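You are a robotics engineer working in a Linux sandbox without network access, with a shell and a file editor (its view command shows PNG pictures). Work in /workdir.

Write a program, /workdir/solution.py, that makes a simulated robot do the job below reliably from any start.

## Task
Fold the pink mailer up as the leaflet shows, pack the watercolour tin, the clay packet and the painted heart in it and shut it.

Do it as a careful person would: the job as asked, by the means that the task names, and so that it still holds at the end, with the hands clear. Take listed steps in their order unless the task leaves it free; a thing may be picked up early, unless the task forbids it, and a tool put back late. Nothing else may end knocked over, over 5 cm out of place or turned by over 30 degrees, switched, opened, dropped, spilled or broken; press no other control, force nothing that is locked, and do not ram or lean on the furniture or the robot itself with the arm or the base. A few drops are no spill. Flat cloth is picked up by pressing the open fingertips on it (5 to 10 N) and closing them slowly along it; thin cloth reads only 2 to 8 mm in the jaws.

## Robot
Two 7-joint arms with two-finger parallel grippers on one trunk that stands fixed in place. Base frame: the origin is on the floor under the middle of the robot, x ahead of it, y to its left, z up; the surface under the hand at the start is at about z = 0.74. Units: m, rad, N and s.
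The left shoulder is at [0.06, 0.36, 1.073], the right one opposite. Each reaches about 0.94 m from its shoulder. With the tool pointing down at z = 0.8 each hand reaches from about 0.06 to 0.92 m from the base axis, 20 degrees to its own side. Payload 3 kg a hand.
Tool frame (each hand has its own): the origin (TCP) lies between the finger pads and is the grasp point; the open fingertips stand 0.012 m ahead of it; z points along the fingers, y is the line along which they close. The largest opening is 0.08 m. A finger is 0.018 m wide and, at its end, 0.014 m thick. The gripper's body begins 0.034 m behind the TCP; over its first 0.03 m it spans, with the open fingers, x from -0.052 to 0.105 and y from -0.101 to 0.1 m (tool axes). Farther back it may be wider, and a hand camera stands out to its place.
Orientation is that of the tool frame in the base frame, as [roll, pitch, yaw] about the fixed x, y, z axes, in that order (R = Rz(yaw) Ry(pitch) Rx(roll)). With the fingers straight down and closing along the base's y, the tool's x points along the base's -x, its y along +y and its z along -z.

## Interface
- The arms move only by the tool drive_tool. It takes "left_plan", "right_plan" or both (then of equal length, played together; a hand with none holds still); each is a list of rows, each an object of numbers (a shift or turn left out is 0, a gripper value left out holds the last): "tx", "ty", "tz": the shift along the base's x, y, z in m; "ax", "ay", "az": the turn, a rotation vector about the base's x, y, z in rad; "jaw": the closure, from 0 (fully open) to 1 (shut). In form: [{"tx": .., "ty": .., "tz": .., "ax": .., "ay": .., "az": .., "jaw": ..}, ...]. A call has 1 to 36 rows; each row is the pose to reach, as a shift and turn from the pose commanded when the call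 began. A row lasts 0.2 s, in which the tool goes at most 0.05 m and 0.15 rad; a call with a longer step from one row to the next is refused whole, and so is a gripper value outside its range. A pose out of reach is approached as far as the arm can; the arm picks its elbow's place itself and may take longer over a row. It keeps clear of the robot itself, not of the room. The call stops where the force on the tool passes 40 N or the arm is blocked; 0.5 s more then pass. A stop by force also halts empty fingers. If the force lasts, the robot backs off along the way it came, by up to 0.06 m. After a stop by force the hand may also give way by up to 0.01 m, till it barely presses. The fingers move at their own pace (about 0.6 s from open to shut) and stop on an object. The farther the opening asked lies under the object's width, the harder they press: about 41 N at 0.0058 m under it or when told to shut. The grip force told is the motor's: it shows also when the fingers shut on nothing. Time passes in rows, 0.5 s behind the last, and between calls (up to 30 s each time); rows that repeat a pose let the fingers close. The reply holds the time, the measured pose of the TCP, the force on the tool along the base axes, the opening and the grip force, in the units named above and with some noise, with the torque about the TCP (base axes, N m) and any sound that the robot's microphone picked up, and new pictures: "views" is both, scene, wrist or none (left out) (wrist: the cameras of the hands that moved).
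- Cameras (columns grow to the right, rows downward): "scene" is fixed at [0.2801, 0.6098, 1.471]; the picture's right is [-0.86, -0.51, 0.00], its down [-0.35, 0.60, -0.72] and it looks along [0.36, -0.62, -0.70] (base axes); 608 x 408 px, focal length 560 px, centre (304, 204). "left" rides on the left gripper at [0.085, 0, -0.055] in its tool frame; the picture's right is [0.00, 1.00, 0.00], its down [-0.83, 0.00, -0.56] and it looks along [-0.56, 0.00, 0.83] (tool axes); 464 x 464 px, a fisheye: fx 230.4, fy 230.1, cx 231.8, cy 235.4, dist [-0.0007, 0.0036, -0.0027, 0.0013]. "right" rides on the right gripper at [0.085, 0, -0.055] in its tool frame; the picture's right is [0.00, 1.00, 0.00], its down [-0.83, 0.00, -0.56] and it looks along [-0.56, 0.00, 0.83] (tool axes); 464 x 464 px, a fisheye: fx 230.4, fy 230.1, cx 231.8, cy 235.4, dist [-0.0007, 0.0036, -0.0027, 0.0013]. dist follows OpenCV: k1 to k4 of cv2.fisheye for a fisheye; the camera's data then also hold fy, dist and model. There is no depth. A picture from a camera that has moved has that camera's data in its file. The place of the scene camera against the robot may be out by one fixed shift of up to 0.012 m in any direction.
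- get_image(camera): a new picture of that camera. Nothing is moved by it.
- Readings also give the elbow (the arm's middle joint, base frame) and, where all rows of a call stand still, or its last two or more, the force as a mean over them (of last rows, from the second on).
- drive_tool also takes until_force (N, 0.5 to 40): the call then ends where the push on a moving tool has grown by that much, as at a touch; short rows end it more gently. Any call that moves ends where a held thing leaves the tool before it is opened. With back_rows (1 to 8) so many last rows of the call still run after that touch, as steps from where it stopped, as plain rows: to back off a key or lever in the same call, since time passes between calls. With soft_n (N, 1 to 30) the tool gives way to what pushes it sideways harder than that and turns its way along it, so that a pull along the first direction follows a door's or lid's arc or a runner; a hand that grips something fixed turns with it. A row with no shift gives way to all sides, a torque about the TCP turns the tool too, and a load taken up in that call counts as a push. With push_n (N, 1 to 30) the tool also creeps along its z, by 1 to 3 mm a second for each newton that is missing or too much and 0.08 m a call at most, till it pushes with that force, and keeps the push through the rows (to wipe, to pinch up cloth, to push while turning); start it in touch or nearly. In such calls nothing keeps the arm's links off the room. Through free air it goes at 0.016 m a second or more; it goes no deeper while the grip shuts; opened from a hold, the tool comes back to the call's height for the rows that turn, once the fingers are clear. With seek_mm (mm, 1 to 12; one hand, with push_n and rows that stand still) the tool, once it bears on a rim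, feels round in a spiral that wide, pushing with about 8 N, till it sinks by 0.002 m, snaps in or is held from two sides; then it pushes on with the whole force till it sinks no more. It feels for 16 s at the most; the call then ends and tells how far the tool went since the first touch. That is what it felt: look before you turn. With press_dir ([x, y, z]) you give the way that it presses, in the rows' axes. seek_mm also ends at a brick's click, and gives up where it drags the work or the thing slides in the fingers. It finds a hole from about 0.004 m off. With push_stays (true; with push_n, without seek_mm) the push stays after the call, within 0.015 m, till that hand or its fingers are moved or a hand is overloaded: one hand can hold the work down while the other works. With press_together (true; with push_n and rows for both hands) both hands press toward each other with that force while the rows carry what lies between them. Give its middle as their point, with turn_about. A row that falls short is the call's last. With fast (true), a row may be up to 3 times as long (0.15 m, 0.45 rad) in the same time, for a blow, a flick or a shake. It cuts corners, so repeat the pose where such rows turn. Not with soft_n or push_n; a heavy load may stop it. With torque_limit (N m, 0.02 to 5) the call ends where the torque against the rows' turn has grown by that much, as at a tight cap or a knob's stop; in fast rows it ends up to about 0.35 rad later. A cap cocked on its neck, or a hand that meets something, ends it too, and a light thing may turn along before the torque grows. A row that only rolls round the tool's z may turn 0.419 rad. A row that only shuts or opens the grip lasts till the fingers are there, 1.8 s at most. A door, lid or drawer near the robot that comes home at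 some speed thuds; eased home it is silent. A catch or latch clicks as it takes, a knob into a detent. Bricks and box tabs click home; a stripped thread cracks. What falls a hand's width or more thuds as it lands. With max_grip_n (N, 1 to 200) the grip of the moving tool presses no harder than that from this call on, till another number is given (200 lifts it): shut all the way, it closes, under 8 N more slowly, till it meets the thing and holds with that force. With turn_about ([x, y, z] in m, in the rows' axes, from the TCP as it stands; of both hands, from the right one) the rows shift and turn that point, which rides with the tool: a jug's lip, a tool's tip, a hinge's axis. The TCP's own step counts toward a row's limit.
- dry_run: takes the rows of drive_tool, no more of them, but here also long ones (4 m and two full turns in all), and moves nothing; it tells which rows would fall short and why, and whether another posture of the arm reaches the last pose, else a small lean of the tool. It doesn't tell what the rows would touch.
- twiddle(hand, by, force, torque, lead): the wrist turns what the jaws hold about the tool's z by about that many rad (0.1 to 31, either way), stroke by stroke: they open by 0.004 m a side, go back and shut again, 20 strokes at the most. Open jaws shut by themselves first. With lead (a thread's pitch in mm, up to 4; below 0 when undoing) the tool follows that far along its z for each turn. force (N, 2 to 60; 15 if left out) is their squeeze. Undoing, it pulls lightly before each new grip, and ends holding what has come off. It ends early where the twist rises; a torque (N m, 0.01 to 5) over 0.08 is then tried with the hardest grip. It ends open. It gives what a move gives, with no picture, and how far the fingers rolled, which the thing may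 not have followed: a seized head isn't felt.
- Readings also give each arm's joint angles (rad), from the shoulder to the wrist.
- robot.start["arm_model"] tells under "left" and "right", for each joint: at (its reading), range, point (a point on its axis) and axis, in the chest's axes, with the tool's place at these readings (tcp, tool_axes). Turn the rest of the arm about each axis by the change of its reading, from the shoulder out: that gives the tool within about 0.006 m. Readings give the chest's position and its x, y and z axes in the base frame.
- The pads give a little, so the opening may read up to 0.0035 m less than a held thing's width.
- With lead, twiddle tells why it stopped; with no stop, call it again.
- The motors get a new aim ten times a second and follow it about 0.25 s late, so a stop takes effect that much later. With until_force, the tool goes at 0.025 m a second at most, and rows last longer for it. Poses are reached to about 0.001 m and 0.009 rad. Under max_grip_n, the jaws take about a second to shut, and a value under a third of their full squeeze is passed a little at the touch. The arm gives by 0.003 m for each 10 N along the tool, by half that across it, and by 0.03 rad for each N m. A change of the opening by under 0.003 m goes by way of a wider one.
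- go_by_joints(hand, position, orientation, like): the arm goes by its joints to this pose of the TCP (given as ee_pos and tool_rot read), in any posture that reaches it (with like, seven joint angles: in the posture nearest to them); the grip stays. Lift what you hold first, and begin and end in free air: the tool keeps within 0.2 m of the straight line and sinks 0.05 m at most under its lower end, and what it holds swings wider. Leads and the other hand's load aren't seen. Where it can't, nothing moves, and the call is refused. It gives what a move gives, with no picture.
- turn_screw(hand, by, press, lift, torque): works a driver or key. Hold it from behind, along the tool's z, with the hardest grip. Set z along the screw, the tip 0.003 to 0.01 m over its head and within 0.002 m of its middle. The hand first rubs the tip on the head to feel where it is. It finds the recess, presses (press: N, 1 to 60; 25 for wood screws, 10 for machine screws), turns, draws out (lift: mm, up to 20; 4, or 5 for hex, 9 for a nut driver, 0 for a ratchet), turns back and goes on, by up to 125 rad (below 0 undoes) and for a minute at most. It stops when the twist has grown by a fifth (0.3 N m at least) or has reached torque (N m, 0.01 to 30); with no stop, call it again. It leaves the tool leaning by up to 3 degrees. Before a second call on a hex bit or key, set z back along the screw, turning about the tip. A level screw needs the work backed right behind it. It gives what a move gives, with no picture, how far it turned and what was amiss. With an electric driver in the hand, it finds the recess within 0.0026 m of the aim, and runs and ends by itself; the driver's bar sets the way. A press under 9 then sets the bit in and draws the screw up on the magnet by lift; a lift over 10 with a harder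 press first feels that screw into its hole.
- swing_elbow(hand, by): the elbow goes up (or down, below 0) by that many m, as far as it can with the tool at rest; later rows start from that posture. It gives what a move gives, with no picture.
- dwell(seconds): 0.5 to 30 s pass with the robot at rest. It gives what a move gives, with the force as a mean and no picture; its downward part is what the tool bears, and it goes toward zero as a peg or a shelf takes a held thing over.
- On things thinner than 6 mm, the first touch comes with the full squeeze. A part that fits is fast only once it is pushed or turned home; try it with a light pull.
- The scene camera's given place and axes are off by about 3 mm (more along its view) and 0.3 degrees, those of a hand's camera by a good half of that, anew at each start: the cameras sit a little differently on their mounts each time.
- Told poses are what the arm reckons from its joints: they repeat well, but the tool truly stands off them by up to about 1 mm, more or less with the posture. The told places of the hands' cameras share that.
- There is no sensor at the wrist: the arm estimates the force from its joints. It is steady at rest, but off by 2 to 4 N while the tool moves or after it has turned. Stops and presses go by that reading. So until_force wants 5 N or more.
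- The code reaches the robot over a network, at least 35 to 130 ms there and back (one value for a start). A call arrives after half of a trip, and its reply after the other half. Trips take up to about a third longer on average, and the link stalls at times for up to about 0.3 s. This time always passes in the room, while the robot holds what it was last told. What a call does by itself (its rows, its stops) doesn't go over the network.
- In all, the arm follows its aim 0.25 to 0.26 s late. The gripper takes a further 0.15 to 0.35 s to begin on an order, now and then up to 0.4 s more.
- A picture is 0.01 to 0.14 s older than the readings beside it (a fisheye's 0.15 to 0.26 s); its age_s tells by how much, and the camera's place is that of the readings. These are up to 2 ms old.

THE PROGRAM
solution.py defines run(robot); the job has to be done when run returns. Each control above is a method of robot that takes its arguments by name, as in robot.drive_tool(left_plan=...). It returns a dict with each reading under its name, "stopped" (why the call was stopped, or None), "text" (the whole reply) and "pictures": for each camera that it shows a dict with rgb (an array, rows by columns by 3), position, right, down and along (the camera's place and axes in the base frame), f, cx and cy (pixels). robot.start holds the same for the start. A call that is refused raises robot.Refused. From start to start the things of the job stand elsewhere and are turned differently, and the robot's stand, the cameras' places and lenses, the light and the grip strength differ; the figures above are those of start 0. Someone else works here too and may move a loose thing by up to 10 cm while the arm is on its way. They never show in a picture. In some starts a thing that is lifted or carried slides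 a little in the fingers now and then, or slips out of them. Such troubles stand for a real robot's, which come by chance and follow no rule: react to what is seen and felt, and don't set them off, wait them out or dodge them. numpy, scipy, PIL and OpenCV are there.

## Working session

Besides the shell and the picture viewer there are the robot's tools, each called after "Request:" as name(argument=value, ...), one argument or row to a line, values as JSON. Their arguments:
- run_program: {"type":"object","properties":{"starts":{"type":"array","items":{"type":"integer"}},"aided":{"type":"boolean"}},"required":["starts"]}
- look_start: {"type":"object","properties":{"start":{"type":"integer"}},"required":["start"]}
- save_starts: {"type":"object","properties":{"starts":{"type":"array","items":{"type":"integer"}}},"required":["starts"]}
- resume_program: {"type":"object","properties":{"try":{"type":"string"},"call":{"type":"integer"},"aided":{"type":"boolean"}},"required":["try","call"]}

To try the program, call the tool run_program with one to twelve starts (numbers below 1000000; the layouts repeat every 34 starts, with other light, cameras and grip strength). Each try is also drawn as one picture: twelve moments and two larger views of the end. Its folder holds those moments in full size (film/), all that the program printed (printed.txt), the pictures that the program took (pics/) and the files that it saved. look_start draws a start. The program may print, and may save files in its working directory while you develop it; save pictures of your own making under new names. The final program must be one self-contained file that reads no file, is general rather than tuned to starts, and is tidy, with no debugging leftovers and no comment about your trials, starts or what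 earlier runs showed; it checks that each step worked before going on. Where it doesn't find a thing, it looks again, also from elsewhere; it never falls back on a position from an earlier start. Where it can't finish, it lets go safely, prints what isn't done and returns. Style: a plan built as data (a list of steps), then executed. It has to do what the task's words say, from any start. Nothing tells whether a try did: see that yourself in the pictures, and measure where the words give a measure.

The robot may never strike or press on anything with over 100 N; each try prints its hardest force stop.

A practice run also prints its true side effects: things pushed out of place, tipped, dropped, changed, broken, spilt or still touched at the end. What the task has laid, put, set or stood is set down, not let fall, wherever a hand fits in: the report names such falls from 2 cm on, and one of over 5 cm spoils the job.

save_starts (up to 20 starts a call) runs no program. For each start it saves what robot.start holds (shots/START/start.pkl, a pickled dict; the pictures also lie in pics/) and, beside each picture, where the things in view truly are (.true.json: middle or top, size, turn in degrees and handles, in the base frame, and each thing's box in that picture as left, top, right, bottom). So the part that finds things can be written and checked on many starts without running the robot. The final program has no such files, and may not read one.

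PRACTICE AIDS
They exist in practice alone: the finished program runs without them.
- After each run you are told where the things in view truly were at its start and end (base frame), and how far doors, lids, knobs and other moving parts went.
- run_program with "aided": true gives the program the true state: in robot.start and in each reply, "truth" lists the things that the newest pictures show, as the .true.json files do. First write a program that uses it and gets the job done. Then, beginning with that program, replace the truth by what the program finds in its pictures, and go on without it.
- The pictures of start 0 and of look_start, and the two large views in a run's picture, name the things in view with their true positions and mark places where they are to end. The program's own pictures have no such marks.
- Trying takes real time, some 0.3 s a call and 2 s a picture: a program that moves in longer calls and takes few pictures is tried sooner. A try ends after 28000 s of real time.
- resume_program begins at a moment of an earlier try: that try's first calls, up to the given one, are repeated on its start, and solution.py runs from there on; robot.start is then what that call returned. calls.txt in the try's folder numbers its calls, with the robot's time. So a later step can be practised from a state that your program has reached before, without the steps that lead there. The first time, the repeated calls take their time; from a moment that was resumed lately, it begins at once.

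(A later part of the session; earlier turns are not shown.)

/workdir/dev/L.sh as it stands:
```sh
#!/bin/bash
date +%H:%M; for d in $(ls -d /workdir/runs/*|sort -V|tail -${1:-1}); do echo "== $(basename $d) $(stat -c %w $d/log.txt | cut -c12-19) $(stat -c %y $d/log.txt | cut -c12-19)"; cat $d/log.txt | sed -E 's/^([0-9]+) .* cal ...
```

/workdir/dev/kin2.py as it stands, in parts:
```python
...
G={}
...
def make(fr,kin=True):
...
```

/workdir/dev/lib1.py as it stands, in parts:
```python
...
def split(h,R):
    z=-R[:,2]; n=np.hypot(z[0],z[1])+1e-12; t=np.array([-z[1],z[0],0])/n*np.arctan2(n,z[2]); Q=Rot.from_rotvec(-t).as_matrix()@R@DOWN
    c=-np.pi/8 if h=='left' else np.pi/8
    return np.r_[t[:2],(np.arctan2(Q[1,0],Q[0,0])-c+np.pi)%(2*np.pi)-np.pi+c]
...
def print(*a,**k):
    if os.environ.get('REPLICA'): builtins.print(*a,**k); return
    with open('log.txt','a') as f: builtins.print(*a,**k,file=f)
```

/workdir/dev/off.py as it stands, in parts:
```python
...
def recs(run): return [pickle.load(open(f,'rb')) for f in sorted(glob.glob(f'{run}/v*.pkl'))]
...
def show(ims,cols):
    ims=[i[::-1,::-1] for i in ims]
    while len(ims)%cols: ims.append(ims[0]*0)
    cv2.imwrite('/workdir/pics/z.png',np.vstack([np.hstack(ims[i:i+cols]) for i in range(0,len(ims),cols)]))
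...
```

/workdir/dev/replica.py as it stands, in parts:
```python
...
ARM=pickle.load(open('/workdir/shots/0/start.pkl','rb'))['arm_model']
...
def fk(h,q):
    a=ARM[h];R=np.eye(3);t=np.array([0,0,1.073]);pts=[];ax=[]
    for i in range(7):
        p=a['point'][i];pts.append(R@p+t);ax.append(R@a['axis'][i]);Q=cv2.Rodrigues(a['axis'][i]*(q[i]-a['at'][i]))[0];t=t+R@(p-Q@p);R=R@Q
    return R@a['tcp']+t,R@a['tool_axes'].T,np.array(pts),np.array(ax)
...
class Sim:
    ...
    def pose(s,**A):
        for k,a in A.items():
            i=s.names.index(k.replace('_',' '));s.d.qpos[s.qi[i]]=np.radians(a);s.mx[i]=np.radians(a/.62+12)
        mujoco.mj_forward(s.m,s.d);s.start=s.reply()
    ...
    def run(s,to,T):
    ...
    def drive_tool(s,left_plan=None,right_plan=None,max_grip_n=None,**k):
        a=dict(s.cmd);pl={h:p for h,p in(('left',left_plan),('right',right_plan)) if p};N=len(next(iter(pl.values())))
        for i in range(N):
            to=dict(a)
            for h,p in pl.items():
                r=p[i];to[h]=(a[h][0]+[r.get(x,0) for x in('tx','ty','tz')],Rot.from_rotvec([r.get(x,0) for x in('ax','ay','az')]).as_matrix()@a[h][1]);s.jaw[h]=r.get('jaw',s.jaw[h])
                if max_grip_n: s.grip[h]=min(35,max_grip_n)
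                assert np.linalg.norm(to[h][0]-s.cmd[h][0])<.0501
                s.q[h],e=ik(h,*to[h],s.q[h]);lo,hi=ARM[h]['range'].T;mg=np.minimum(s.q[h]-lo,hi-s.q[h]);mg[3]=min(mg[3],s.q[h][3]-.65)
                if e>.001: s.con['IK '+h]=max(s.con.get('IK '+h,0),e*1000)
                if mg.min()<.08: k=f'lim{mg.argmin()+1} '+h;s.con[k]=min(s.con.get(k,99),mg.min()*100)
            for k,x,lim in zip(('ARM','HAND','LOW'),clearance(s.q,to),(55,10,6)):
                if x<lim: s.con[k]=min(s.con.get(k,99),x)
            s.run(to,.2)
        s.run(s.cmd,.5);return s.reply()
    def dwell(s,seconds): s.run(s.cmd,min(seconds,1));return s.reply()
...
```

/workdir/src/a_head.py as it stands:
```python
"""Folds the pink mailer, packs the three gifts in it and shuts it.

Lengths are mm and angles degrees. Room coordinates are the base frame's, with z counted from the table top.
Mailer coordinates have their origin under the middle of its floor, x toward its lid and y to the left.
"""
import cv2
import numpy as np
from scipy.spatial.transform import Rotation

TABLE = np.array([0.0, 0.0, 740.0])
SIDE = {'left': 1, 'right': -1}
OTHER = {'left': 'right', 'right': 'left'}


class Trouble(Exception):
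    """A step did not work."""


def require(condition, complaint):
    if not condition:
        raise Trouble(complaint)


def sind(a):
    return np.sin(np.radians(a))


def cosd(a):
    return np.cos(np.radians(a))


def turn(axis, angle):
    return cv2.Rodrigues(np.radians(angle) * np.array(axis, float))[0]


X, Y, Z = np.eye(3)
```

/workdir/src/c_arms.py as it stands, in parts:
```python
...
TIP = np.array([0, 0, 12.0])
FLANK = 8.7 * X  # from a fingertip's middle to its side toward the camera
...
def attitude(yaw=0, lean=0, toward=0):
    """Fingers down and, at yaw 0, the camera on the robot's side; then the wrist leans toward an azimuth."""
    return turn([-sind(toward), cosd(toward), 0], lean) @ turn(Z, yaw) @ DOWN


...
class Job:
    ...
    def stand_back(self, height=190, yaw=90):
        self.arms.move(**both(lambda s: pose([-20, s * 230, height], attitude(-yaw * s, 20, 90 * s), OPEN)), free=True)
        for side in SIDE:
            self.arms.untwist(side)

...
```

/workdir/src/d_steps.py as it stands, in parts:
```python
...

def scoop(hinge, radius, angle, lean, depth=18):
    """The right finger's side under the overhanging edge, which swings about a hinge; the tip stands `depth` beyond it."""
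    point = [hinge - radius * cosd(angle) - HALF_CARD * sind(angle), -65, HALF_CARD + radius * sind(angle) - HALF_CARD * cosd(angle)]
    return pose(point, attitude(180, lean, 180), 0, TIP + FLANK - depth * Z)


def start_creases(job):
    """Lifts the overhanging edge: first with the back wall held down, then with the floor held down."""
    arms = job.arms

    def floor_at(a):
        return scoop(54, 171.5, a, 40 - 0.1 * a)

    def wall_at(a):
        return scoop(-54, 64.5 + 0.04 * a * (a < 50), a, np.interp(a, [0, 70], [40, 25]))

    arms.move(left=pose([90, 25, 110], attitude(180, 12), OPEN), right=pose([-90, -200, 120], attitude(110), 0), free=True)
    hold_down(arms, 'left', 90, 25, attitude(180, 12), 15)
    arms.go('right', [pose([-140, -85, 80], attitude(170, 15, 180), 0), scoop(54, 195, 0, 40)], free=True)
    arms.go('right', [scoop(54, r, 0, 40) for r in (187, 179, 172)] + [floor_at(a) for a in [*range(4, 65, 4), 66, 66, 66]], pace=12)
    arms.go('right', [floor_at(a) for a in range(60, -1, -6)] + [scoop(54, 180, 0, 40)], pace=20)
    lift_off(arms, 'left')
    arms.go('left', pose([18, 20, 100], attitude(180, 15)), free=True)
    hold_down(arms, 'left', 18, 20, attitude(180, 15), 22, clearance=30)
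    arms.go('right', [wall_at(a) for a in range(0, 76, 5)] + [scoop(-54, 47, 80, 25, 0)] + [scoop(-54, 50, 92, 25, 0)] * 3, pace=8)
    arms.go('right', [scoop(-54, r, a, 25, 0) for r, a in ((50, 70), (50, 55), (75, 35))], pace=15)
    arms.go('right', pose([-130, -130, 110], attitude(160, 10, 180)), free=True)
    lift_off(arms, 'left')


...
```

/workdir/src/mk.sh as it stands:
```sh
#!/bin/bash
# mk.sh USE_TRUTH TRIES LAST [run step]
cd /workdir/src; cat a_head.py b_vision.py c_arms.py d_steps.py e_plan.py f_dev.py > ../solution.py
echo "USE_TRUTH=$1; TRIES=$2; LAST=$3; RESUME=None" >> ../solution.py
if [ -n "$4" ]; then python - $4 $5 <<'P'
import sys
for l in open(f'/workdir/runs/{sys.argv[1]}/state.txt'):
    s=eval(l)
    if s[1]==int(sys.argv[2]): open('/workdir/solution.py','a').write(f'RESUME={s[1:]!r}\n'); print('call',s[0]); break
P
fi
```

```bash
cd /workdir && cat > dev/sd.py <<'E'
import sys,glob,json
from replica import *
def seg(a,b,n=12): return np.linspace(a,b,n)
def parts(h,q):
    p,R,P,A=fk(h,np.array(q)); return {'fore':seg(P[3],P[5]),'wrist':seg(P[5],p-.21*R[:,2],4),'hand':seg(p-.21*R[:,2],p-.1*R[:,2],5)}
def dists(ql,qr):
    L,R=parts('left',ql),parts('right',qr)
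    return {a[0]+b[0]:np.linalg.norm(L[a][:,None]-R[b][None],axis=2).min()*1000 for a in L for b in R}
if __name__=='__main__':
    for f in sys.argv[1:]:
        best={}
        for l in open(f+'/q.txt'):
            if ' Q ' not in l: continue
            q=json.loads(l.split(' Q ')[1]); d=dists(*q)
            if min(d.values())<260: print(f[-11:],l.split(' t=')[0],{k:round(v) for k,v in d.items()})
E
cd dev; python sd.py ../runs/039_*; head -c 400 ../runs/038_start0/q.txt; python -c "
from replica import *
print(ARM['left']['point'].round(3),ARM['left']['range'].round(2), ARM['left']['tcp'])"
```

```text
039_start18 38 start_creases:639 {'ff': 268, 'fw': 230, 'fh': 213, 'wf': 300, 'ww': 275, 'wh': 217, 'hf': 345, 'hw': 338, 'hh': 263}
039_start18 39 views:481 {'ff': 268, 'fw': 230, 'fh': 214, 'wf': 300, 'ww': 276, 'wh': 218, 'hf': 345, 'hw': 339, 'hh': 263}
039_start18 44 let_go:533 {'ff': 275, 'fw': 245, 'fh': 245, 'wf': 319, 'ww': 308, 'wh': 280, 'hf': 373, 'hw': 368, 'hh': 299}
039_start22 39 start_creases:639 {'ff': 263, 'fw': 215, 'fh': 209, 'wf': 303, 'ww': 273, 'wh': 217, 'hf': 354, 'hw': 341, 'hh': 264}
039_start22 40 views:481 {'ff': 263, 'fw': 215, 'fh': 209, 'wf': 303, 'ww': 273, 'wh': 217, 'hf': 354, 'hw': 341, 'hh': 265}
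039_start22 44 let_go:533 {'ff': 289, 'fw': 259, 'fh': 259, 'wf': 310, 'ww': 293, 'wh': 288, 'hf': 338, 'hw': 326, 'hh': 276}
039_start22 45 let_go:533 {'ff': 276, 'fw': 236, 'fh': 236, 'wf': 330, 'ww': 313, 'wh': 285, 'hf': 384, 'hw': 372, 'hh': 304}
039_start31 44 start_creases:639 {'ff': 279, 'fw': 227, 'fh': 200, 'wf': 297, 'ww': 264, 'wh': 202, 'hf': 326, 'hw': 315, 'hh': 239}
039_start31 45 views:481 {'ff': 279, 'fw': 228, 'fh': 200, 'wf': 297, 'ww': 264, 'wh': 203, 'hf': 326, 'hw': 315, 'hh': 239}
039_start31 49 let_go:533 {'ff': 286, 'fw': 257, 'fh': 257, 'wf': 289, 'ww': 269, 'wh': 263, 'hf': 305, 'hw': 296, 'hh': 241}
039_start31 50 let_go:533 {'ff': 302, 'fw': 254, 'fh': 254, 'wf': 318, 'ww': 291, 'wh': 262, 'hf': 355, 'hw': 342, 'hh': 271}
/039_start5 39 start_creases:639 {'ff': 294, 'fw': 224, 'fh': 195, 'wf': 307, 'ww': 260, 'wh': 198, 'hf': 329, 'hw': 304, 'hh': 228}
/039_start5 44 hold_down:608 {'ff': 286, 'fw': 286, 'fh': 295, 'wf': 286, 'ww': 286, 'wh': 295, 'hf': 297, 'hw': 297, 'hh': 259}
/039_start5 45 hold_down:611 {'ff': 286, 'fw': 286, 'fh': 295, 'wf': 286, 'ww': 286, 'wh': 295, 'hf': 297, 'hw': 297, 'hh': 258}
/039_start5 46 hold_down:611 {'ff': 285, 'fw': 285, 'fh': 294, 'wf': 285, 'ww': 285, 'wh': 294, 'hf': 297, 'hw': 297, 'hh': 258}
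/039_start5 47 start_creases:644 {'ff': 262, 'fw': 207, 'fh': 196, 'wf': 261, 'ww': 212, 'wh': 196, 'hf': 269, 'hw': 244, 'hh': 181}
/039_start5 48 start_creases:645 {'ff': 286, 'fw': 251, 'fh': 243, 'wf': 287, 'ww': 262, 'wh': 243, 'hf': 304, 'hw': 298, 'hh': 236}
/039_start5 49 start_creases:646 {'ff': 356, 'fw': 273, 'fh': 256, 'wf': 359, 'ww': 283, 'wh': 256, 'hf': 369, 'hw': 304, 'hh': 263}
/039_start5 50 lift_off:615 {'ff': 346, 'fw': 262, 'fh': 261, 'wf': 346, 'ww': 264, 'wh': 261, 'hf': 352, 'hw': 284, 'hh': 247}
["", 509.7, [0.087, -0.129, -0.03, 2.672, 0.588, 0.649, -1.953], [1.288, 0.576, -0.625, 1.789, 0.55, 1.168, -1.183]]
["roof", 513.0, [0.087, -0.131, -0.03, 2.672, 0.588, 0.649, -1.953], [1.265, 0.632, -0.586, 1.794, 0.571, 1.108, -1.208]]
["r96", 514.1, [0.087, -0.129, -0.03, 2.672, 0.588, 0.649, -1.953], [1.368, 0.602, -0.641, 1.911, 0.564, 0.904, -1.196]]
["r118", 515.4, [0.087, -0.129, -0.03, 2[[0.06  0.36  0.   ]
 [0.06  0.36  0.   ]
 [0.111 0.342 0.311]
 [0.184 0.308 0.297]
 [0.514 0.153 0.15 ]
 [0.514 0.153 0.15 ]
 [0.594 0.115 0.043]] [[-2.86  2.86]
 [-1.73  1.73]
 [-2.86  2.86]
 [ 0.1   3.04]
 [-2.86  2.86]
 [-0.58  3.12]
 [-3.65  2.08]] [0.5937, 0.1155, -0.0568]
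```

```bash
cd /workdir/dev && cat > t.py <<'E'
from sd import *
stop=[];ok=[]
for f in glob.glob('../runs/*/q.txt'):
    bad=False
    for l in open(f):
        if ' Q ' in l:
            q=json.loads(l.split(' Q ')[1])
            if 'creases:639' in l and 'start5' not in f: stop.append(q); bad=True; continue
            if 'views:481' in l: continue
        else:
            try: q=json.loads(l)[2:4]
            except: continue
        if min(dists(*q).values())<300: ok.append(q)
def pts(h,q):
    p,R,P,A=fk(h,np.array(q)); o={}
    for t in np.linspace(0,1,11): 
        o[f'f{t:.1f}']=P[3]+(P[5]-P[3])*t
    for t in np.linspace(0,1,5): o[f'u{t:.2f}']=P[0]+(P[3]-P[0])*t
    for z in (0,.05,.1,.15,.21): o[f'h{z}']=p-z*R[:,2]
    return o
def D(q):
    L,R=pts('left',q[0]),pts('right',q[1]); return {(a,b):np.linalg.norm(L[a]-R[b])*1000 for a in L for b in R}
S=[D(q) for q in stop];O=[D(q) for q in ok]; print(len(S),len(O))
r=[(min(o[k] for o in O)-max(s[k] for s in S),k,[round(s[k]) for s in S]) for k in S[0]]
for x in sorted(r,reverse=True)[:8]: print(x)
for q in stop: print(np.round(q,2), fk('left',np.array(q[0]))[2][[3,5]].round(3).tolist(), fk('right',np.array(q[1]))[2][[3,5]].round(3).tolist())
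E
python t.py
```

```text
3 243
(np.float64(0.0), ('u0.00', 'u0.00'), [720, 720, 720])
(np.float64(-2.2988597307619045), ('f0.5', 'h0.21'), [235, 216, 234])
(np.float64(-4.093569438866183), ('f0.6', 'h0.21'), [228, 215, 229])
(np.float64(-4.9044259701540796), ('f0.4', 'h0.15'), [264, 246, 263])
(np.float64(-5.797651219233444), ('f0.5', 'h0.15'), [243, 228, 243])
(np.float64(-6.998972901508466), ('f0.3', 'h0.1'), [315, 299, 314])
(np.float64(-7.502073993196461), ('f0.4', 'h0.1'), [286, 272, 287])
(np.float64(-8.12720199526376), ('f0.2', 'h0.1'), [347, 328, 344])
[[-0.05  0.68  0.39  2.03 -0.3   0.69 -2.6 ]
 [ 0.48  0.35  0.41  2.22 -1.34  0.59 -1.14]] [[0.32, 0.342, 1.27], [0.54, 0.207, 0.974]] [[0.205, -0.247, 1.343], [0.359, -0.007, 1.074]]
[[-0.49  0.66  0.48  2.1  -0.48  0.7  -2.8 ]
 [ 0.88  0.75  0.29  1.63 -1.13  0.82 -1.25]] [[0.3, 0.446, 1.277], [0.544, 0.382, 0.976]] [[0.216, -0.134, 1.251], [0.329, 0.178, 1.042]]
[[-0.44  0.58  0.48  2.26 -0.46  0.61 -2.74]
 [ 0.87  0.62  0.32  1.84 -1.17  0.8  -1.13]] [[0.288, 0.426, 1.297], [0.5, 0.35, 0.976]] [[0.2, -0.155, 1.286], [0.294, 0.146, 1.052]]
```

```bash
cd /workdir && python - <<'E'
import re
s=open('src/d_steps.py').read()
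s=s.replace("HALF_CARD * sind(angle), -65,","HALF_CARD * sind(angle), -72,")
s=s.replace("pose([90, 25, 110]","pose([90, 70, 110]").replace("'left', 90, 25,","'left', 90, 70,").replace("pose([18, 20, 100]","pose([18, 65, 100]").replace("'left', 18, 20,","'left', 18, 65,")
open('src/d_steps.py','w').write(s)
s=open('dev/replica.py').read()
s=s.replace("""            s.run(to,.2)
""","""            F={h:fk(h,s.q[h]) for h in s.q}
            for h,o in(('left','right'),('right','left')):
                x=np.linalg.norm((F[h][2][3]+F[h][2][5])/2-F[o][0]+.21*F[o][1][:,2])*1000
                if x<275: s.con['FW'+h[0]]=min(s.con.get('FW'+h[0],999),x-235)
            s.run(to,.2)
""")
open('dev/replica.py','w').write(s)
E
cd dev; python kin2.py 'range(1,18)'
```

```text
(496, 200, 0) 420 2:FWl=26@start_101
(496, 120, 0) 419 
(496, 335, 0, 640) 437 2:FWl=-20@start_101
(446, 290, 0, 500) 435 2:FWl=5@start_101 | 3:lim4 left=6@raise_128 | 6:lim6 right=0@fold_e189,IK right=-66@stand_167,lim5 right=0@stand_167 | 7:IK right=-369@lock_s261,lim6 right=0@raise_220,lim5 right=0@raise_220,lim4 right=-25@lock_s258,ARM=5@lock_s261 | 8:IK right=-66@stand_167,lim6 right=0@raise_220,ARM=34@lock_s250 | 9:IK right=-64@stand_167,lim6 right=0@stand_167 | 10:IK right=-404@pack352,lim6 right=0@seek_g315,lim5 right=0@pack350,lim4 right=-20@pack350 | 11:IK right=-344@pack354,lim6 right=0@seek_g315,lim5 right=0@pack350,lim4 right=-22@pack352 | 12:IK right=-339@pack360,lim6 right=0@seek_g315,lim5 right=0@pack350,lim4 right=-17@pack355 | 13:IK right=-336@fold_t391,lim6 right=0@fold_t391,lim4 right=-16@fold_t391 | 14:IK right=-234@fold_w417,lim6 right=0@fold_w417 | 15:IK right=-52@fold_w417,lim6 right=0@fold_w417,lim7 right=0@fold_w417,lim2 right=0@fold_w417 | 16:IK right=-66@lower_436,lim6 right=0@lower_435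 | 17:IK right=-502@shut_l455,lim6 right=0@shut_l455,lim4 right=-17@shut_l455,ARM=54@shut_l458,lim5 right=0@shut_l458,FWl=28@shut_l461
(568, 120, 0, 650) 420 2:FWl=34@start_101
(568, 270, 0, 650) 435 2:FWl=-13@start_101
(520, 140, 0, 700) 420 
(480, 120, 0, 650) 420 
```

```bash
cd /workdir && python - <<'E'
s=open('src/d_steps.py').read()
s=s.replace("def scoop(hinge, radius, angle, lean, depth=18):","def scoop(hinge, radius, angle, lean, depth=18, roll=0):")
s=s.replace("return pose(point, attitude(180, lean, 180), 0, TIP + FLANK - depth * Z)","return pose(point, attitude(180, lean, 180) @ turn(X, roll), 0, TIP + FLANK - depth * Z)")
s=s.replace("return scoop(54, 171.5, a, 40 - 0.1 * a)","return scoop(54, 171.5, a, 40 - 0.1 * a, roll=np.interp(a, [8, 44], [0, 22]))")
open('src/d_steps.py','w').write(s)
E
cd dev; python kin2.py '[2]'; cat > t.py <<'E'
import sys; sys.argv=sys.argv[:1]
from kin2 import *
s,job=make((446,290,0,500)); job.stand_back()
for i,(what,a,args,res) in enumerate(G['PLAN'][:7]):
    if i==0: continue
    if i==6:
        run=s.run; n=[0]
        def r(to,T):
            n[0]+=1
            if T>.3 or n[0]>150: print(n[0],np.round(s.q['right'],2),np.round(to['right'][0]*1000))
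            run(to,T)
        s.run=r
        a(job,*args)
    else: G['carry_out'](job,a,args,res)
E
python t.py | awk 'NR<8|| NR%2==0' | head -50
```

```text
(496, 200, 0) 42 
(496, 120, 0) 42 
(496, 335, 0, 640) 42 2:FWl=8@start_106
(446, 290, 0, 500) 42 2:FWl=29@start_106
(568, 120, 0, 650) 42 
(568, 270, 0, 650) 42 2:FWl=14@start_106
(520, 140, 0, 700) 42 
(480, 120, 0, 650) 42 
14 [0.46 0.32 0.41 2.32 0.39 0.29 0.47] [426.  76. 881.]
18 [0.46 0.32 0.41 2.32 0.39 0.29 0.47] [426.  76. 881.]
23 [0.46 0.32 0.41 2.32 0.39 0.29 0.47] [426.  76. 881.]
26 [0.46 0.32 0.41 2.32 0.39 0.29 0.47] [426.  76. 881.]
29 [0.46 0.32 0.41 2.32 0.39 0.29 0.47] [426.  76. 881.]
43 [-0.05  0.82  0.9   2.05  1.49  0.13  0.61] [478.  95. 821.]
50 [0.11 1.03 0.85 1.83 1.53 0.06 0.51] [478. 148. 764.]
60 [ 0.15  1.08  0.89  1.77  1.71 -0.01  0.34] [451. 174. 764.]
70 [0.15 0.97 0.83 1.88 2.08 0.08 0.03] [414. 148. 764.]
84 [0.06 0.99 0.88 1.92 1.99 0.07 0.06] [429. 125. 764.]
101 [ 0.2   1.17  0.95  1.68  1.59 -0.1   0.42] [446. 211. 764.]
109 [-0.02  1.04  0.98  1.92  1.82 -0.02  0.17] [446. 125. 781.]
132 [0.42 0.32 0.44 2.32 0.35 0.29 0.5 ] [426.  76. 881.]
```

```bash
cd /workdir && src/mk.sh 0 1 17
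```

```text
(no output)
```

Request:
run_program(
  starts=[18,5,22,31],
  aided=true,
)

```text
start 18: the program ran to its end; ended at 452 s after 222 calls; force stops 0; side effects: none; picture: runs/040_start18/film.png
truly, at the start (base frame, m): pink mailer middle [0.513, 0.275, 0.741], turned -90.0 degrees; watercolour tin middle [0.584, -0.086, 0.754], turned -82.0 degrees; pink mailer inside top [0.517, 0.275, 0.743], turned -90.0 degrees; clay packet middle [0.5, -0.091, 0.754], turned -91.0 degrees; painted heart middle [0.414, -0.097, 0.754], turned -76.0 degrees; gift board middle [0.5, -0.091, 0.743], turned -86.0 degrees; pink mailer front wall middle [0.428, 0.275, 0.741], turned to 0.0 degrees (shut 90.0, open 0.0); flower centre middle [0.555, -0.385, 0.747], turned 0.0 degrees; flower centre middle [0.501, -0.385, 0.747], turned 0.0 degrees; pink mailer left outer wall middle [0.513, 0.395, 0.741], turned to -0.0 degrees (shut 90.0, open 0.0); pink mailer left front ear middle [0.429, 0.384, 0.741], turned to -0.0 degrees (shut 90.0, open 0.0); tallest stem middle [0.505, -0.458, 0.827], turned -90.0 degrees; pink mailer back wall middle [0.599, 0.275, 0.741], turned to -0.0 degrees (shut 90.0, open 0.0); tall stem middle [0.559, -0.458, 0.817], turned -90.0 degrees; flower centre middle [0.447, -0.385, 0.747], turned 0.0 degrees; pink mailer left wall top middle [0.513, 0.43, 0.741], turned to 0.0 degrees (shut 90.0, open 0.0)
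truly, at the end (base frame, m): pink mailer middle [0.448, 0.195, 0.741], turned -89.0 degrees; watercolour tin middle [0.447, 0.22, 0.751], turned -180.0 degrees; pink mailer inside top [0.452, 0.195, 0.743], turned -89.0 degrees; clay packet middle [0.499, -0.091, 0.754], turned -91.0 degrees; painted heart middle [0.414, -0.097, 0.754], turned -76.0 degrees; gift board middle [0.5, -0.091, 0.743], turned -86.0 degrees; pink mailer right lid wing middle [0.515, 0.095, 0.856], turned to 0.0 degrees (shut 90.0, open 0.0); pink mailer left lid wing middle [0.513, 0.296, 0.856], turned to 0.1 degrees (shut 90.0, open 0.0); pink mailer right wall top middle [0.449, 0.109, 0.805], turned to 81.2 degrees (shut 90.0, open 0.0); pink mailer right back ear middle [0.482, 0.11, 0.774], turned to 89.4 degrees (shut 90.0, open 0.0); pink mailer right outer wall middle [0.449, 0.106, 0.773], turned to 89.6 degrees (shut 90.0, open 0.0); pink mailer right inner wall middle [0.449, 0.113, 0.775], turned to 98.1 degrees (shut 90.0, open 0.0); pink mailer left wall top middle [0.447, 0.28, 0.805], turned to 86.1 degrees (shut 90.0, open 0.0); pink mailer right front ear middle [0.417, 0.109, 0.773], turned to 89.4 degrees (shut 90.0, open 0.0); pink mailer tuck flap middle [0.522, 0.195, 0.936], turned to 1.2 degrees (shut 90.0, open 0.0); pink mailer left outer wall middle [0.447, 0.283, 0.773], turned to 89.5 degrees (shut 90.0, open 0.0)
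truly, parts that move: pink mailer front wall turns from 90 (shut) to 0 (open) degrees: 0 at the start, 0 to 140.1 on the way, 86.9 at the end; pink mailer left outer wall turns from 90 (shut) to 0 (open) degrees: -0 at the start, -0 to 90.4 on the way, 89.5 at the end; pink mailer left front ear turns from 90 (shut) to 0 (open) degrees: -0 at the start, -7.5 to 129.1 on the way, 89.4 at the end; pink mailer back wall turns from 90 (shut) to 0 (open) degrees: -0 at the start, -0 to 91.2 on the way, 83.5 at the end; pink mailer left wall top turns from 90 (shut) to 0 (open) degrees: 0 at the start, -0.5 to 88.7 on the way, 86.1 at the end; pink mailer left back ear turns from 90 (shut) to 0 (open) degrees: 0 at the start, -1.3 to 123.4 on the way, 89.4 at the end; pink mailer right outer wall turns from 90 (shut) to 0 (open) degrees: -0 at the start, -0.1 to 90.3 on the way, 89.6 at the end; pink mailer right front ear turns from 90 (shut) to 0 (open) degrees: -0 at the start, -7.5 to 131.2 on the way, 89.4 at the end

start 5: the program ran to its end; ended at 424 s after 217 calls; force stops 0; side effects: none; picture: runs/040_start5/film.png
truly, at the start (base frame, m): pink mailer middle [0.608, 0.107, 0.741], turned -88.0 degrees; watercolour tin middle [0.735, -0.303, 0.754], turned -81.0 degrees; pink mailer inside top [0.612, 0.107, 0.743], turned -88.0 degrees; clay packet middle [0.65, -0.31, 0.754], turned -90.0 degrees; painted heart middle [0.565, -0.317, 0.754], turned -75.0 degrees; pink mailer front wall middle [0.523, 0.104, 0.741], turned to 0.0 degrees (shut 90.0, open 0.0); pink mailer left front ear middle [0.521, 0.213, 0.741], turned to -0.0 degrees (shut 90.0, open 0.0); pink mailer left outer wall middle [0.605, 0.227, 0.741], turned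 to -0.0 degrees (shut 90.0, open 0.0); pink mailer left wall top middle [0.604, 0.262, 0.741], turned to 0.0 degrees (shut 90.0, open 0.0); pink mailer right front ear middle [0.527, -0.004, 0.741], turned to -0.0 degrees (shut 90.0, open 0.0); pink mailer left inner wall middle [0.603, 0.296, 0.741], turned to 0.0 degrees (shut 90.0, open 0.0); pink mailer back wall middle [0.694, 0.109, 0.741], turned to -0.0 degrees (shut 90.0, open 0.0); pink mailer right outer wall middle [0.612, -0.013, 0.741], turned to -0.0 degrees (shut 90.0, open 0.0); pink mailer left back ear middle [0.689, 0.218, 0.741], turned to 0.0 degrees (shut 90.0, open 0.0); gift board middle [0.65, -0.31, 0.743], turned -85.0 degrees; pink mailer right wall top middle [0.613, -0.048, 0.741], turned to 0.0 degrees (shut 90.0, open 0.0)
truly, at the end (base frame, m): pink mailer middle [0.57, 0.118, 0.741], turned -89.0 degrees; watercolour tin middle [0.571, 0.142, 0.751], turned -179.0 degrees; clay packet middle [0.649, -0.31, 0.754], turned -91.0 degrees; painted heart middle [0.565, -0.317, 0.754], turned -75.0 degrees; gift board middle [0.65, -0.31, 0.743], turned -85.0 degrees; pink mailer left lid wing middle [0.632, 0.219, 0.857], turned to 0.1 degrees (shut 90.0, open 0.0); pink mailer left wall top middle [0.568, 0.203, 0.805], turned to 86.0 degrees (shut 90.0, open 0.0); pink mailer tuck flap middle [0.641, 0.119, 0.936], turned to 1.2 degrees (shut 90.0, open 0.0); pink mailer left outer wall middle [0.568, 0.206, 0.773], turned to 89.5 degrees (shut 90.0, open 0.0); pink mailer left front ear middle [0.536, 0.202, 0.773], turned to 89.4 degrees (shut 90.0, open 0.0); pink mailer left inner wall middle [0.568, 0.199, 0.774], turned to 93.3 degrees (shut 90.0, open 0.0); pink mailer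 left back ear middle [0.601, 0.204, 0.774], turned to 89.4 degrees (shut 90.0, open 0.0); pink mailer lid middle [0.634, 0.119, 0.857], turned to -0.2 degrees (shut 90.0, open 0.0); pink mailer right lid wing middle [0.636, 0.019, 0.857], turned to 0.1 degrees (shut 90.0, open 0.0); pink mailer front wall middle [0.514, 0.117, 0.773], turned to 86.5 degrees (shut 90.0, open 0.0); tallest stem middle [0.655, -0.658, 0.827], turned -90.0 degrees
truly, parts that move: pink mailer front wall turns from 90 (shut) to 0 (open) degrees: 0 at the start, 0 to 140.1 on the way, 86.5 at the end; pink mailer left front ear turns from 90 (shut) to 0 (open) degrees: -0 at the start, -7.5 to 128.4 on the way, 89.4 at the end; pink mailer left outer wall turns from 90 (shut) to 0 (open) degrees: -0 at the start, -0.2 to 90.4 on the way, 89.5 at the end; pink mailer left wall top turns from 90 (shut) to 0 (open) degrees: 0 at the start, -0.5 to 95.4 on the way, 86 at the end; pink mailer right front ear turns from 90 (shut) to 0 (open) degrees: -0 at the start, -7.5 to 130.3 on the way, 89.4 at the end; pink mailer left inner wall turns from 90 (shut) to 0 (open) degrees: 0 at the start, 0 to 107.3 on the way, 93.3 at the end; pink mailer back wall turns from 90 (shut) to 0 (open) degrees: -0 at the start, -0 to 90.9 on the way, 85 at the end; pink mailer right outer wall turns from 90 (shut) to 0 (open) degrees: -0 at the start, -0.2 to 90.4 on the way, 89.6 at the end

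start 22: the program ran to its end; ended at 629 s after 302 calls; force stops 0; side effects: none; picture: runs/040_start22/film.png
truly, at the start (base frame, m): pink mailer middle [0.523, 0.32, 0.741], turned -81.0 degrees; watercolour tin middle [0.64, -0.05, 0.754], turned -80.0 degrees; pink mailer inside top [0.527, 0.321, 0.743], turned -81.0 degrees; clay packet middle [0.556, -0.059, 0.754], turned -89.0 degrees; painted heart middle [0.471, -0.068, 0.754], turned -74.0 degrees; pink mailer front wall middle [0.439, 0.306, 0.741], turned to 0.0 degrees (shut 90.0, open 0.0); pink mailer right front ear middle [0.458, 0.199, 0.741], turned to -0.0 degrees (shut 90.0, open 0.0); pink mailer right outer wall middle [0.543, 0.202, 0.741], turned to -0.0 degrees (shut 90.0, open 0.0); pink mailer left front ear middle [0.423, 0.414, 0.741], turned to -0.0 degrees (shut 90.0, open 0.0); pink mailer back wall middle [0.608, 0.334, 0.741], turned to -0.0 degrees (shut 90.0, open 0.0); pink mailer left outer wall middle [0.504, 0.438, 0.741], turned to -0.0 degrees (shut 90.0, open 0.0); pink mailer right wall top middle [0.548, 0.167, 0.741], turned to 0.0 degrees (shut 90.0, open 0.0); pink mailer right back ear middle [0.624, 0.226, 0.741], turned to 0.0 degrees (shut 90.0, open 0.0); pink mailer left wall top middle [0.498, 0.473, 0.741], turned to 0.0 degrees (shut 90.0, open 0.0); pink mailer right inner wall middle [0.554, 0.133, 0.741], turned to 0.0 degrees (shut 90.0, open 0.0); pink mailer left back ear middle [0.589, 0.441, 0.741], turned to 0.0 degrees (shut 90.0, open 0.0)
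truly, at the end (base frame, m): pink mailer right wall top middle [0.476, 0.111, 0.805], turned to 80.6 degrees (shut 90.0, open 0.0); pink mailer left wall top middle [0.479, 0.282, 0.805], turned to 87.7 degrees (shut 90.0, open 0.0); pink mailer left outer wall middle [0.479, 0.285, 0.773], turned to 89.6 degrees (shut 90.0, open 0.0); pink mailer right outer wall middle [0.476, 0.108, 0.773], turned to 89.6 degrees (shut 90.0, open 0.0); gift board middle [0.556, -0.059, 0.743], turned -84.0 degrees; pink mailer right inner wall middle [0.476, 0.115, 0.775], turned to 98.7 degrees (shut 90.0, open 0.0); pink mailer left inner wall middle [0.479, 0.278, 0.774], turned to 91.6 degrees (shut 90.0, open 0.0); pink mailer lid middle [0.478, 0.196, 0.802], turned to 91.3 degrees (shut 90.0, open 0.0); pink mailer front wall middle [0.422, 0.197, 0.773], turned to 86.9 degrees (shut 90.0, open 0.0); pink mailer back wall middle [0.531, 0.195, 0.773], turned to 91.2 degrees (shut 90.0, open 0.0); flower centre middle [0.605, -0.385, 0.747], turned 0.0 degrees; short stem middle [0.447, -0.458, 0.807], turned -90.0 degrees
truly, parts that move: pink mailer front wall turns from 90 (shut) to 0 (open) degrees: 0 at the start, 0 to 139.6 on the way, 86.9 at the end; pink mailer right front ear turns from 90 (shut) to 0 (open) degrees: -0 at the start, -6.7 to 129.5 on the way, 89.5 at the end; pink mailer right outer wall turns from 90 (shut) to 0 (open) degrees: -0 at the start, -0 to 90.4 on the way, 89.6 at the end; pink mailer left front ear turns from 90 (shut) to 0 (open) degrees: -0 at the start, -6.7 to 128.9 on the way, 89.4 at the end; pink mailer back wall turns from 90 (shut) to 0 (open) degrees: -0 at the start, -0 to 91.2 on the way, 91.2 at the end; pink mailer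 left outer wall turns from 90 (shut) to 0 (open) degrees: -0 at the start, -0 to 90.4 on the way, 89.6 at the end; pink mailer right wall top turns from 90 (shut) to 0 (open) degrees: 0 at the start, -0.5 to 96.8 on the way, 80.6 at the end; pink mailer right back ear turns from 90 (shut) to 0 (open) degrees: 0 at the start, -1.4 to 126.8 on the way, 89.5 at the end

start 31: the program ran to its end; ended at 437 s after 221 calls; force stops 1, the hardest at 40 N; side effects: none; picture: runs/040_start31/film.png
truly, at the start (base frame, m): pink mailer middle [0.504, 0.108, 0.741], turned -102.0 degrees; watercolour tin middle [0.651, -0.26, 0.754], turned -91.0 degrees; pink mailer inside top [0.508, 0.107, 0.743], turned -102.0 degrees; clay packet middle [0.567, -0.252, 0.754], turned -100.0 degrees; painted heart middle [0.481, -0.244, 0.754], turned -85.0 degrees; pink mailer back wall middle [0.588, 0.09, 0.741], turned to -0.0 degrees (shut 90.0, open 0.0); pink mailer front wall middle [0.42, 0.125, 0.741], turned to -0.0 degrees (shut 90.0, open 0.0); pink mailer right outer wall middle [0.479, -0.01, 0.741], turned to -0.0 degrees (shut 90.0, open 0.0); pink mailer right back ear middle [0.564, -0.016, 0.741], turned to 0.0 degrees (shut 90.0, open 0.0); pink mailer left outer wall middle [0.528, 0.225, 0.741], turned to -0.0 degrees (shut 90.0, open 0.0); pink mailer left back ear middle [0.608, 0.197, 0.741], turned to 0.0 degrees (shut 90.0, open 0.0); pink mailer right front ear middle [0.399, 0.019, 0.741], turned to -0.0 degrees (shut 90.0, open 0.0); pink mailer right wall top middle [0.472, -0.044, 0.741], turned to 0.0 degrees (shut 90.0, open 0.0); pink mailer lid middle [0.67, 0.073, 0.741], turned to -0.0 degrees (shut 90.0, open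 0.0); pink mailer left front ear middle [0.444, 0.231, 0.741], turned to -0.0 degrees (shut 90.0, open 0.0); pink mailer left wall top middle [0.536, 0.259, 0.741], turned to 0.0 degrees (shut 90.0, open 0.0)
truly, at the end (base frame, m): pink mailer middle [0.48, 0.132, 0.741], turned -89.0 degrees; watercolour tin middle [0.478, 0.157, 0.751], turned -179.0 degrees; pink mailer inside top [0.484, 0.132, 0.743], turned -89.0 degrees; clay packet middle [0.567, -0.249, 0.754], turned -102.0 degrees; painted heart middle [0.481, -0.244, 0.754], turned -85.0 degrees; gift board middle [0.567, -0.252, 0.743], turned -95.0 degrees; pink mailer left lid wing middle [0.543, 0.233, 0.857], turned to 0.1 degrees (shut 90.0, open 0.0); pink mailer left wall top middle [0.478, 0.217, 0.805], turned to 85.2 degrees (shut 90.0, open 0.0); pink mailer tuck flap middle [0.552, 0.133, 0.936], turned to 1.2 degrees (shut 90.0, open 0.0); pink mailer left outer wall middle [0.478, 0.22, 0.773], turned to 89.5 degrees (shut 90.0, open 0.0); pink mailer left front ear middle [0.446, 0.216, 0.773], turned to 89.4 degrees (shut 90.0, open 0.0); pink mailer left inner wall middle [0.478, 0.213, 0.774], turned to 94.1 degrees (shut 90.0, open 0.0); pink mailer lid middle [0.545, 0.133, 0.856], turned to 1.0 degrees (shut 90.0, open 0.0); pink mailer right lid wing middle [0.547, 0.033, 0.857], turned to 0.0 degrees (shut 90.0, open 0.0); pink mailer front wall middle [0.424, 0.131, 0.773], turned to 86.8 degrees (shut 90.0, open 0.0); pink mailer back wall middle [0.537, 0.133, 0.773], turned to 83.8 degrees (shut 90.0, open 0.0)
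truly, parts that move: pink mailer back wall turns from 90 (shut) to 0 (open) degrees: -0 at the start, -0 to 90.9 on the way, 83.8 at the end; pink mailer front wall turns from 90 (shut) to 0 (open) degrees: -0 at the start, -0 to 140.6 on the way, 86.8 at the end; pink mailer right outer wall turns from 90 (shut) to 0 (open) degrees: -0 at the start, -0 to 90.4 on the way, 89.5 at the end; pink mailer right back ear turns from 90 (shut) to 0 (open) degrees: 0 at the start, -1.6 to 127.6 on the way, 89.4 at the end; pink mailer left outer wall turns from 90 (shut) to 0 (open) degrees: -0 at the start, -0 to 90.3 on the way, 89.5 at the end; pink mailer left back ear turns from 90 (shut) to 0 (open) degrees: 0 at the start, -1.4 to 123 on the way, 89.4 at the end; pink mailer right front ear turns from 90 (shut) to 0 (open) degrees: -0 at the start, -8.6 to 131.1 on the way, 89.4 at the end; pink mailer right wall top turns from 90 (shut) to 0 (open) degrees: 0 at the start, -0.7 to 97.5 on the way, 84.1 at the end
```

```bash
cd /workdir && dev/L.sh 4 | sed -E "s/\('err', array\(//g; s/fit q=//g; s/ [0-9]+s x=[0-9.]+/ x/g; s/ y=[0-9.]+/ y/g" | cut -c1-420
```

```text
01:26
== 040_start5 01:02:35 01:18:53

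[0 c1] gift tin 0.92 [ 739.3 -303.6 10. ] local [ 118.1 -413.7] [ 4.3, -0.6]), 0.754, 0) gift heart 0.92 [ 568.9 -319.4 15. ] local [ -52.7 -424.4] [ 3.9, -2.4]), 0.754, 0) edge 500.3975068094761 [ 1.8 -0.6 4.8 -0.2 -0. 0.1 -1.2 0.9 1.9 -0.3 -0. 0.2]
[1 c20] 0.81 x(+2.8) y(-0.2) floor=1.6(-0.1) 0.99 x(+0.7) y(-0.6) floor=-0.1(-0.1) 
[2 c32] 0.93 x(+0.6) y(+0.1) floor=0.6(+0.0) tipped=0/0 front=42 back=24
[3 c54] 0.92 x y floor=-0.2 tipped=23/24 front=84/83
[4 c68] 0.92 x(+0.9) y(+0.3) floor=0.2(+0.2) tipped=-0/0 back=77
[5 c82] 0.83 x(+0.7) y(-0.3) floor=0.0(+0.0) 
[6 c106] 0.84 x(+1.6) y(-0.4) floor=0.4(-0.2) 
[7 c130] !! 149 lock_side 805 ['heard: click, click'] 0.84 x(+1.5) y(-0.8) floor=0.8(+0.2) front=84 back=89 RFE=88/89 RBE=88 RO=88/90 RT=91/83 RI=90/96
[8 c158] !! 174 lock_side 805 ['heard: click, click'] 0.93 x(+0.3) y(+0.2) floor=0.6(-0.5) front=87 back=82 LFE=90/89 LBE=90/89 LO=86/90 LT=91/86 LI=90/93
[9 c182]
[10 c182] gift tin 0.94 [ 734.8 -304. 9. ] local [ 160.5 -424. ] [-0.2, -1. ]), 0.754, 0) gift tin 0.9 [573.9 141.9 -90. ] local [ 4.4 23.6] [ 2.9, -0.1]), 0.751, 0) 0.81 x(+0.2) y(+0.1) floor=1.3(+0.1) 
[11 c203] gift clay 0.85 [ 649.5 -310.8 -0.5] local [ 70.4 -430.6] [-0.5, -0.8]), 0.754, 0) TROUBLE 211 the fingers missed the clay LT=86 LO=90 LFE=89 LI=93 LBE=89 front=86 back=85 x=570 y
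== 040_start18 01:02:35 01:19:32

[0 c1] gift tin 0.95 [586.4 -83.8 8.5] local [ 73.1 -360. ] [2.4, 2.2]), 0.754, 0) gift heart 0.96 [417.5 -96.4 14. ] local [ -95.8 -372.2] [3.5, 0.6]), 0.754, 0) edge 349.0627761350744 [ 0.1 0.7 0.9 0.1 -0.1 -0. 0.9 0.5 0.4 -0.2 -0.2 0.3]
[1 c19] 0.87 x(+1.4) y(+1.0) floor=0.2(+0.2) 0.99 x(-0.2) y(+1.1) floor=0.0(+0.0) 
[2 c31] 0.95 x(+0.1) y(+1.5) floor=0.7(+0.1) tipped=-0/0 front=43 back=25
[3 c53] 0.93 x(-0.5) y(+1.4) floor=0.1(+0.1) tipped=-0/0 front=83
[4 c68] 0.81 x(-0.3) y(+2.1) floor=-0.0(-0.0) tipped=-0/0 back=77
[5 c82] 0.91 x(-0.4) y(+0.9) floor=-0.3(+0.3) 
[6 c106] 0.98 x(+0.2) y(+1.3) floor=0.2(+0.2) 
[7 c130] !! 149 lock_side 805 ['heard: click, click'] 0.98 x(+0.5) y(+1.1) floor=0.8(+0.2) front=85 back=90 RFE=89/89 RBE=83 RO=87/90 RT=91/81 RI=90/98
[8 c157] !! 173 lock_side 805 ['heard: click, click'] 0.98 x(-0.9) y(+1.3) floor=0.8(+0.2) front=87 back=81 LFE=90/89 LBE=89 LO=88/90 LT=91/86 LI=90/93 RT=91/81
[9 c181] 0.95 x(-0.6) y(+1.4) floor=0.9(+0.3) RT=91/81
[10 c188] gift tin 0.96 [584. -84.7 7.5] local [ 132.4 -282.6] [-0. , 1.3]), 0.754, 0) gift tin 0.89 [448.3 220.9 -89. ] local [ 1.3 25. ] [1.3, 0.9]), 0.751, 0) 0.99 x(-0.7) y(+1.3) floor=0.8(+0.2) RT=91/81
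[11 c208] gift clay 0.86 [498.9 -90.4 -1. ] local [ 47.7 -286.9] [-1.1, 0.6]), 0.754, 0) TROUBLE 216 the fingers missed the clay LT=86 RBE=89 RO=90 RT=81 RI=98 LO=90 RFE=89 LFE=89 x=448 y
== 040_start22 01:02:36 01:25:39

[0 c1] gift tin 0.96 [640.7 -48.5 10.5] local [ 57.1 -382.4] [0.7, 1.5]), 0.754, 0) gift heart 0.95 [472.6 -67.9 16.5] local [-111.9 -374.3] [1.6, 0.1]), 0.754, 0) edge 397.70986703084975 [-0.7 -0.3 1.6 -0.2 -0.1 0.2 0.9 0.7 0.8 -0.3 0.1 0.1]
[1 c20] 0.93 x(-0.8) y(-0.4) floor=9.5(+0.3) 1.00 x(-0.7) y(-0.3) floor=0.3(+0.3) 
[2 c32] 0.89 x(-0.6) y(+0.0) floor=1.2(+0.1) tipped=0/0 front=42 back=25
[3 c54] 0.86 x(-0.7) y(+0.1) floor=0.6(-0.0) tipped=1/0 front=82
[4 c69] 0.93 x(-0.9) y(+0.1) floor=0.5(-0.0) tipped=0/0 back=78
[5 c83] 0.88 x(-0.3) y(+0.6) floor=0.5(-0.1) 
[6 c108] 0.93 x(-0.5) y(-0.9) floor=0.7(+0.1) 
[7 c133] !! 152 lock_side 805 ['heard: click, click'] 0.98 x(-0.9) y(-0.5) floor=0.9(-0.2) front=84 back=91 RFE=89/89 RBE=84 RO=88/90 RT=91/80 RI=90/99
[8 c161] !! 177 lock_side 805 ['heard: click, click'] 0.97 x(-2.3) y(-0.2) floor=0.8(+0.2) front=87 back=83 LFE=90/89 LBE=89/89 LO=89/90 LT=91/88 LI=90/91 RT=91/80
[9 c185] 0.96 x(-1.7) y(+0.6) floor=1.1(+0.5) RT=91/80
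[10 c193] gift tin 0.96 [639.4 -49.3 10.5] local [ 140.4 -247.1] [-0.6, 0.7]), 0.754, 0) gift tin 0.89 [494.8 220.4 -90. ] local [ 0.9 25.3] [-0.2, 1.4]), 0.751, 0) 0.96 x(-1.2) y(+0.6) floor=1.1(+0.5) RT=91/80
[11 c213] gift clay 0.84 [554.7 -58.3 1. ] local [ 55.2 -254.5] [-1.3, 0.7]), 0.754, 0) gift clay 0.78 [495.1 205.6 -89. ] local [ 0.6 10.5] [-0.9, 1.6]), 0.751, 0) 0.96 x(-1.4) y(+0.8) floor=1.1(+0.5) RT=91/80
[12 c234] gift heart 0.96 [470.6 -66.5 17. ] local [ -29. -261.3] [-0.4, 1.5]), 0.754, 0) gift heart 0.86 [482.5 164.6 -89. ] local [-12.7 -30.4] [ 0.5, -0.4]), 0.751, 0) 0.99 x(-1.3) y(+0.5) floor=0.9(+0.3) RT=91/80
[13 c253] 0.96 x(-1.3) y(-0.0) floor=-0.1(-0.1) tuck=80 RT=91/80
[14 c263] 0.95 x(-1.2) y(-0.3) floor=-0.1(-0.1) LW=79/76 RT=91/80
[15 c273] 0.95 x(-0.9) y(-0.7) floor=0.0(+0.0) RW=84/77 RT=91/80
[16 c283] 0.99 x(-1.3) y(-0.6) floor=-1.0(+0.2) back=91 lid=37 LW=93/88 RW=91/88 RT=91/81
[17 c292] 0.99 x(-1.0) y(-0.1) floor=-1.1(+0.0) lid=87 tuck=90 RT=91/81DONE 302 628.7
== 040_start31 01:02:36 01:19:24

[0 c1] gift tin 0.64 [ 652.8 -256.1 -1. ] local [ 220.3 -327.5] [1.8, 3.9]), 0.754, 0) gift tin 0.97 [ 651.2 -258.1 -2. ] local [ 219.2 -329.8] [0.2, 1.9]), 0.754, 0) gift heart 0.9 [ 484.8 -241.1 4. ] local [ 52.7 -346.8] [3.8, 2.9]), 0.754, 0) edge 396.75303102788723 [ 0.3 0.2 4.7 0.1 -0.2 0.1 -0.3 0.4 3.4 -0. 0.1 0.2]
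[1 c24] 0.90 x(-0.4) y(+0.7) floor=-11.5(+0.5) 1.00 x(-0.2) y(+1.0) floor=0.0(+0.0) 
[2 c36] 0.90 x(-0.3) y(+1.1) floor=0.9(+0.3) tipped=0/0 front=43 back=25
[3 c58] 0.93 x(-0.5) y(+1.7) floor=0.3(+0.3) tipped=0/0 front=83
[4 c72] 0.82 x(-0.1) y(+1.9) floor=0.3(+0.3) tipped=0/0 back=77
[5 c87] 0.86 x(-0.2) y(+1.6) floor=0.1(+0.1) 
[6 c111] 0.92 x(+0.1) y(+1.5) floor=0.2(+0.2) 
[7 c136] !! 155 lock_side 805 ['heard: click, click'] 0.90 x(-0.3) y(+1.5) floor=0.9(+0.3) front=85 back=90 RFE=88/89 RBE=83 RO=87/90 RT=91/84 RI=90/95
[8 c163] !! 179 lock_side 805 ['heard: click, click'] 0.94 x(-1.6) y(+1.2) floor=1.3(+0.1) front=88 back=81 LFE=81/89 LBE=90 LO=87/90 LT=90/85 LI=90/94
[9 c187]
[10 c187] gift tin 0.96 [ 651.7 -258.6 -1. ] local [ 165.2 -395.5] [0.7, 1.4]), 0.754, 0) gift tin 0.87 [478.2 159. -88.5] local [ 0.9 25.8] [0.2, 2. ]), 0.751, 0) 0.88 x(-1.5) y(+1.8) floor=1.3(+0.1) 
[11 c207] gift clay 0.74 [ 594. -257. 168.5] local [ 107.1 -393.3] [27., -5.]), 0.754, 0) !! 215 pick_up 884 ['stopped in row 1 (right hand): the force on the tool passed its limit at 40 N (the readings are from after the stop); the commanded pose is now the measured one'] TROUBLE 215 stopped in row 1 (right hand): the force on the tool passed its limit at 40 N (the readings are from after the stop); the commanded po
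```

```bash
cd /workdir && for s in 5 18 22 31; do echo == $s; grep -E "pick_up" runs/040_start$s/q.txt | sed 's/ Q .*//; s/t=.* | //' | sed -n 3,9p; done; cat > dev/t.py <<'E'
from off import *
ims=[]
for s in (5,18,22,31):
    R=[r for r in recs(f'/workdir/runs/040_start{s}') if r['step']==11 and r['fn'] in('seek_gift','pick_up')]
    for r in R[:2]: ims.append(cv2.resize(r['pics']['right']['rgb'][60:400,60:400,::-1],None,fx=1,fy=1))
show(ims[::2]+ims[1::2],4)
E
cd dev; python t.py
```

```text
== 5
190 pick_up:884 [ 736.1 -313.9   25.8] F[3 0 1] g43.4
191 pick_up:886 [ 735.9 -314.2   60.7] F[4 0 0] g43.4
207 pick_up:879 [ 649.1 -320.9   61.7] F[2 1 2] g66.0
210 pick_up:883 [ 648.8 -319.5   25.9] F[ 3 -1  2] g66.0
211 pick_up:884 [ 648.7 -319.5   25.8] F[2 0 2] g41.8
== 18
196 pick_up:884 [585.3 -94.5  25.5] F[0 3 2] g44.5
197 pick_up:886 [585.1 -94.7  61.2] F[2 3 0] g43.5
212 pick_up:879 [ 498.4 -100.2   62.4] F[-1  4  2] g66.0
215 pick_up:883 [498.7 -99.9  26.2] F[0 5 2] g66.0
216 pick_up:884 [ 498.8 -100.5   26. ] F[1 4 1] g41.5
== 22
201 pick_up:884 [641.2 -59.4  26.1] F[-2 -1 -6] g43.4
202 pick_up:886 [640.9 -59.5  61.8] F[-2 -1 -8] g43.4
217 pick_up:879 [554.7 -68.5  62.3] F[-3 -1 -5] g66.1
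220 pick_up:883 [554.  -68.9  25.8] F[-3 -1 -5] g66.1
221 pick_up:884 [554.5 -68.7  25.9] F[-2 -1 -5] g40.9
222 pick_up:886 [554.2 -68.8  61.6] F[-2 -1 -8] g35.3
238 pick_up:879 [471.  -65.6  62. ] F[-3 -1 -6] g66.1
== 31
195 pick_up:884 [ 650.7 -269.    26.5] F[0 3 0] g43.3
196 pick_up:886 [ 650.8 -269.5   61.5] F[0 2 1] g43.3
211 pick_up:879 [ 591.5 -265.9   61.5] F[1 2 1] g65.9
214 pick_up:883 [ 589.8 -279.4   34. ] F[-1 -1 21] g66.2
215 pick_up:884 [ 590.5 -279.1   33.8] F[0 2 6] g65.5
```

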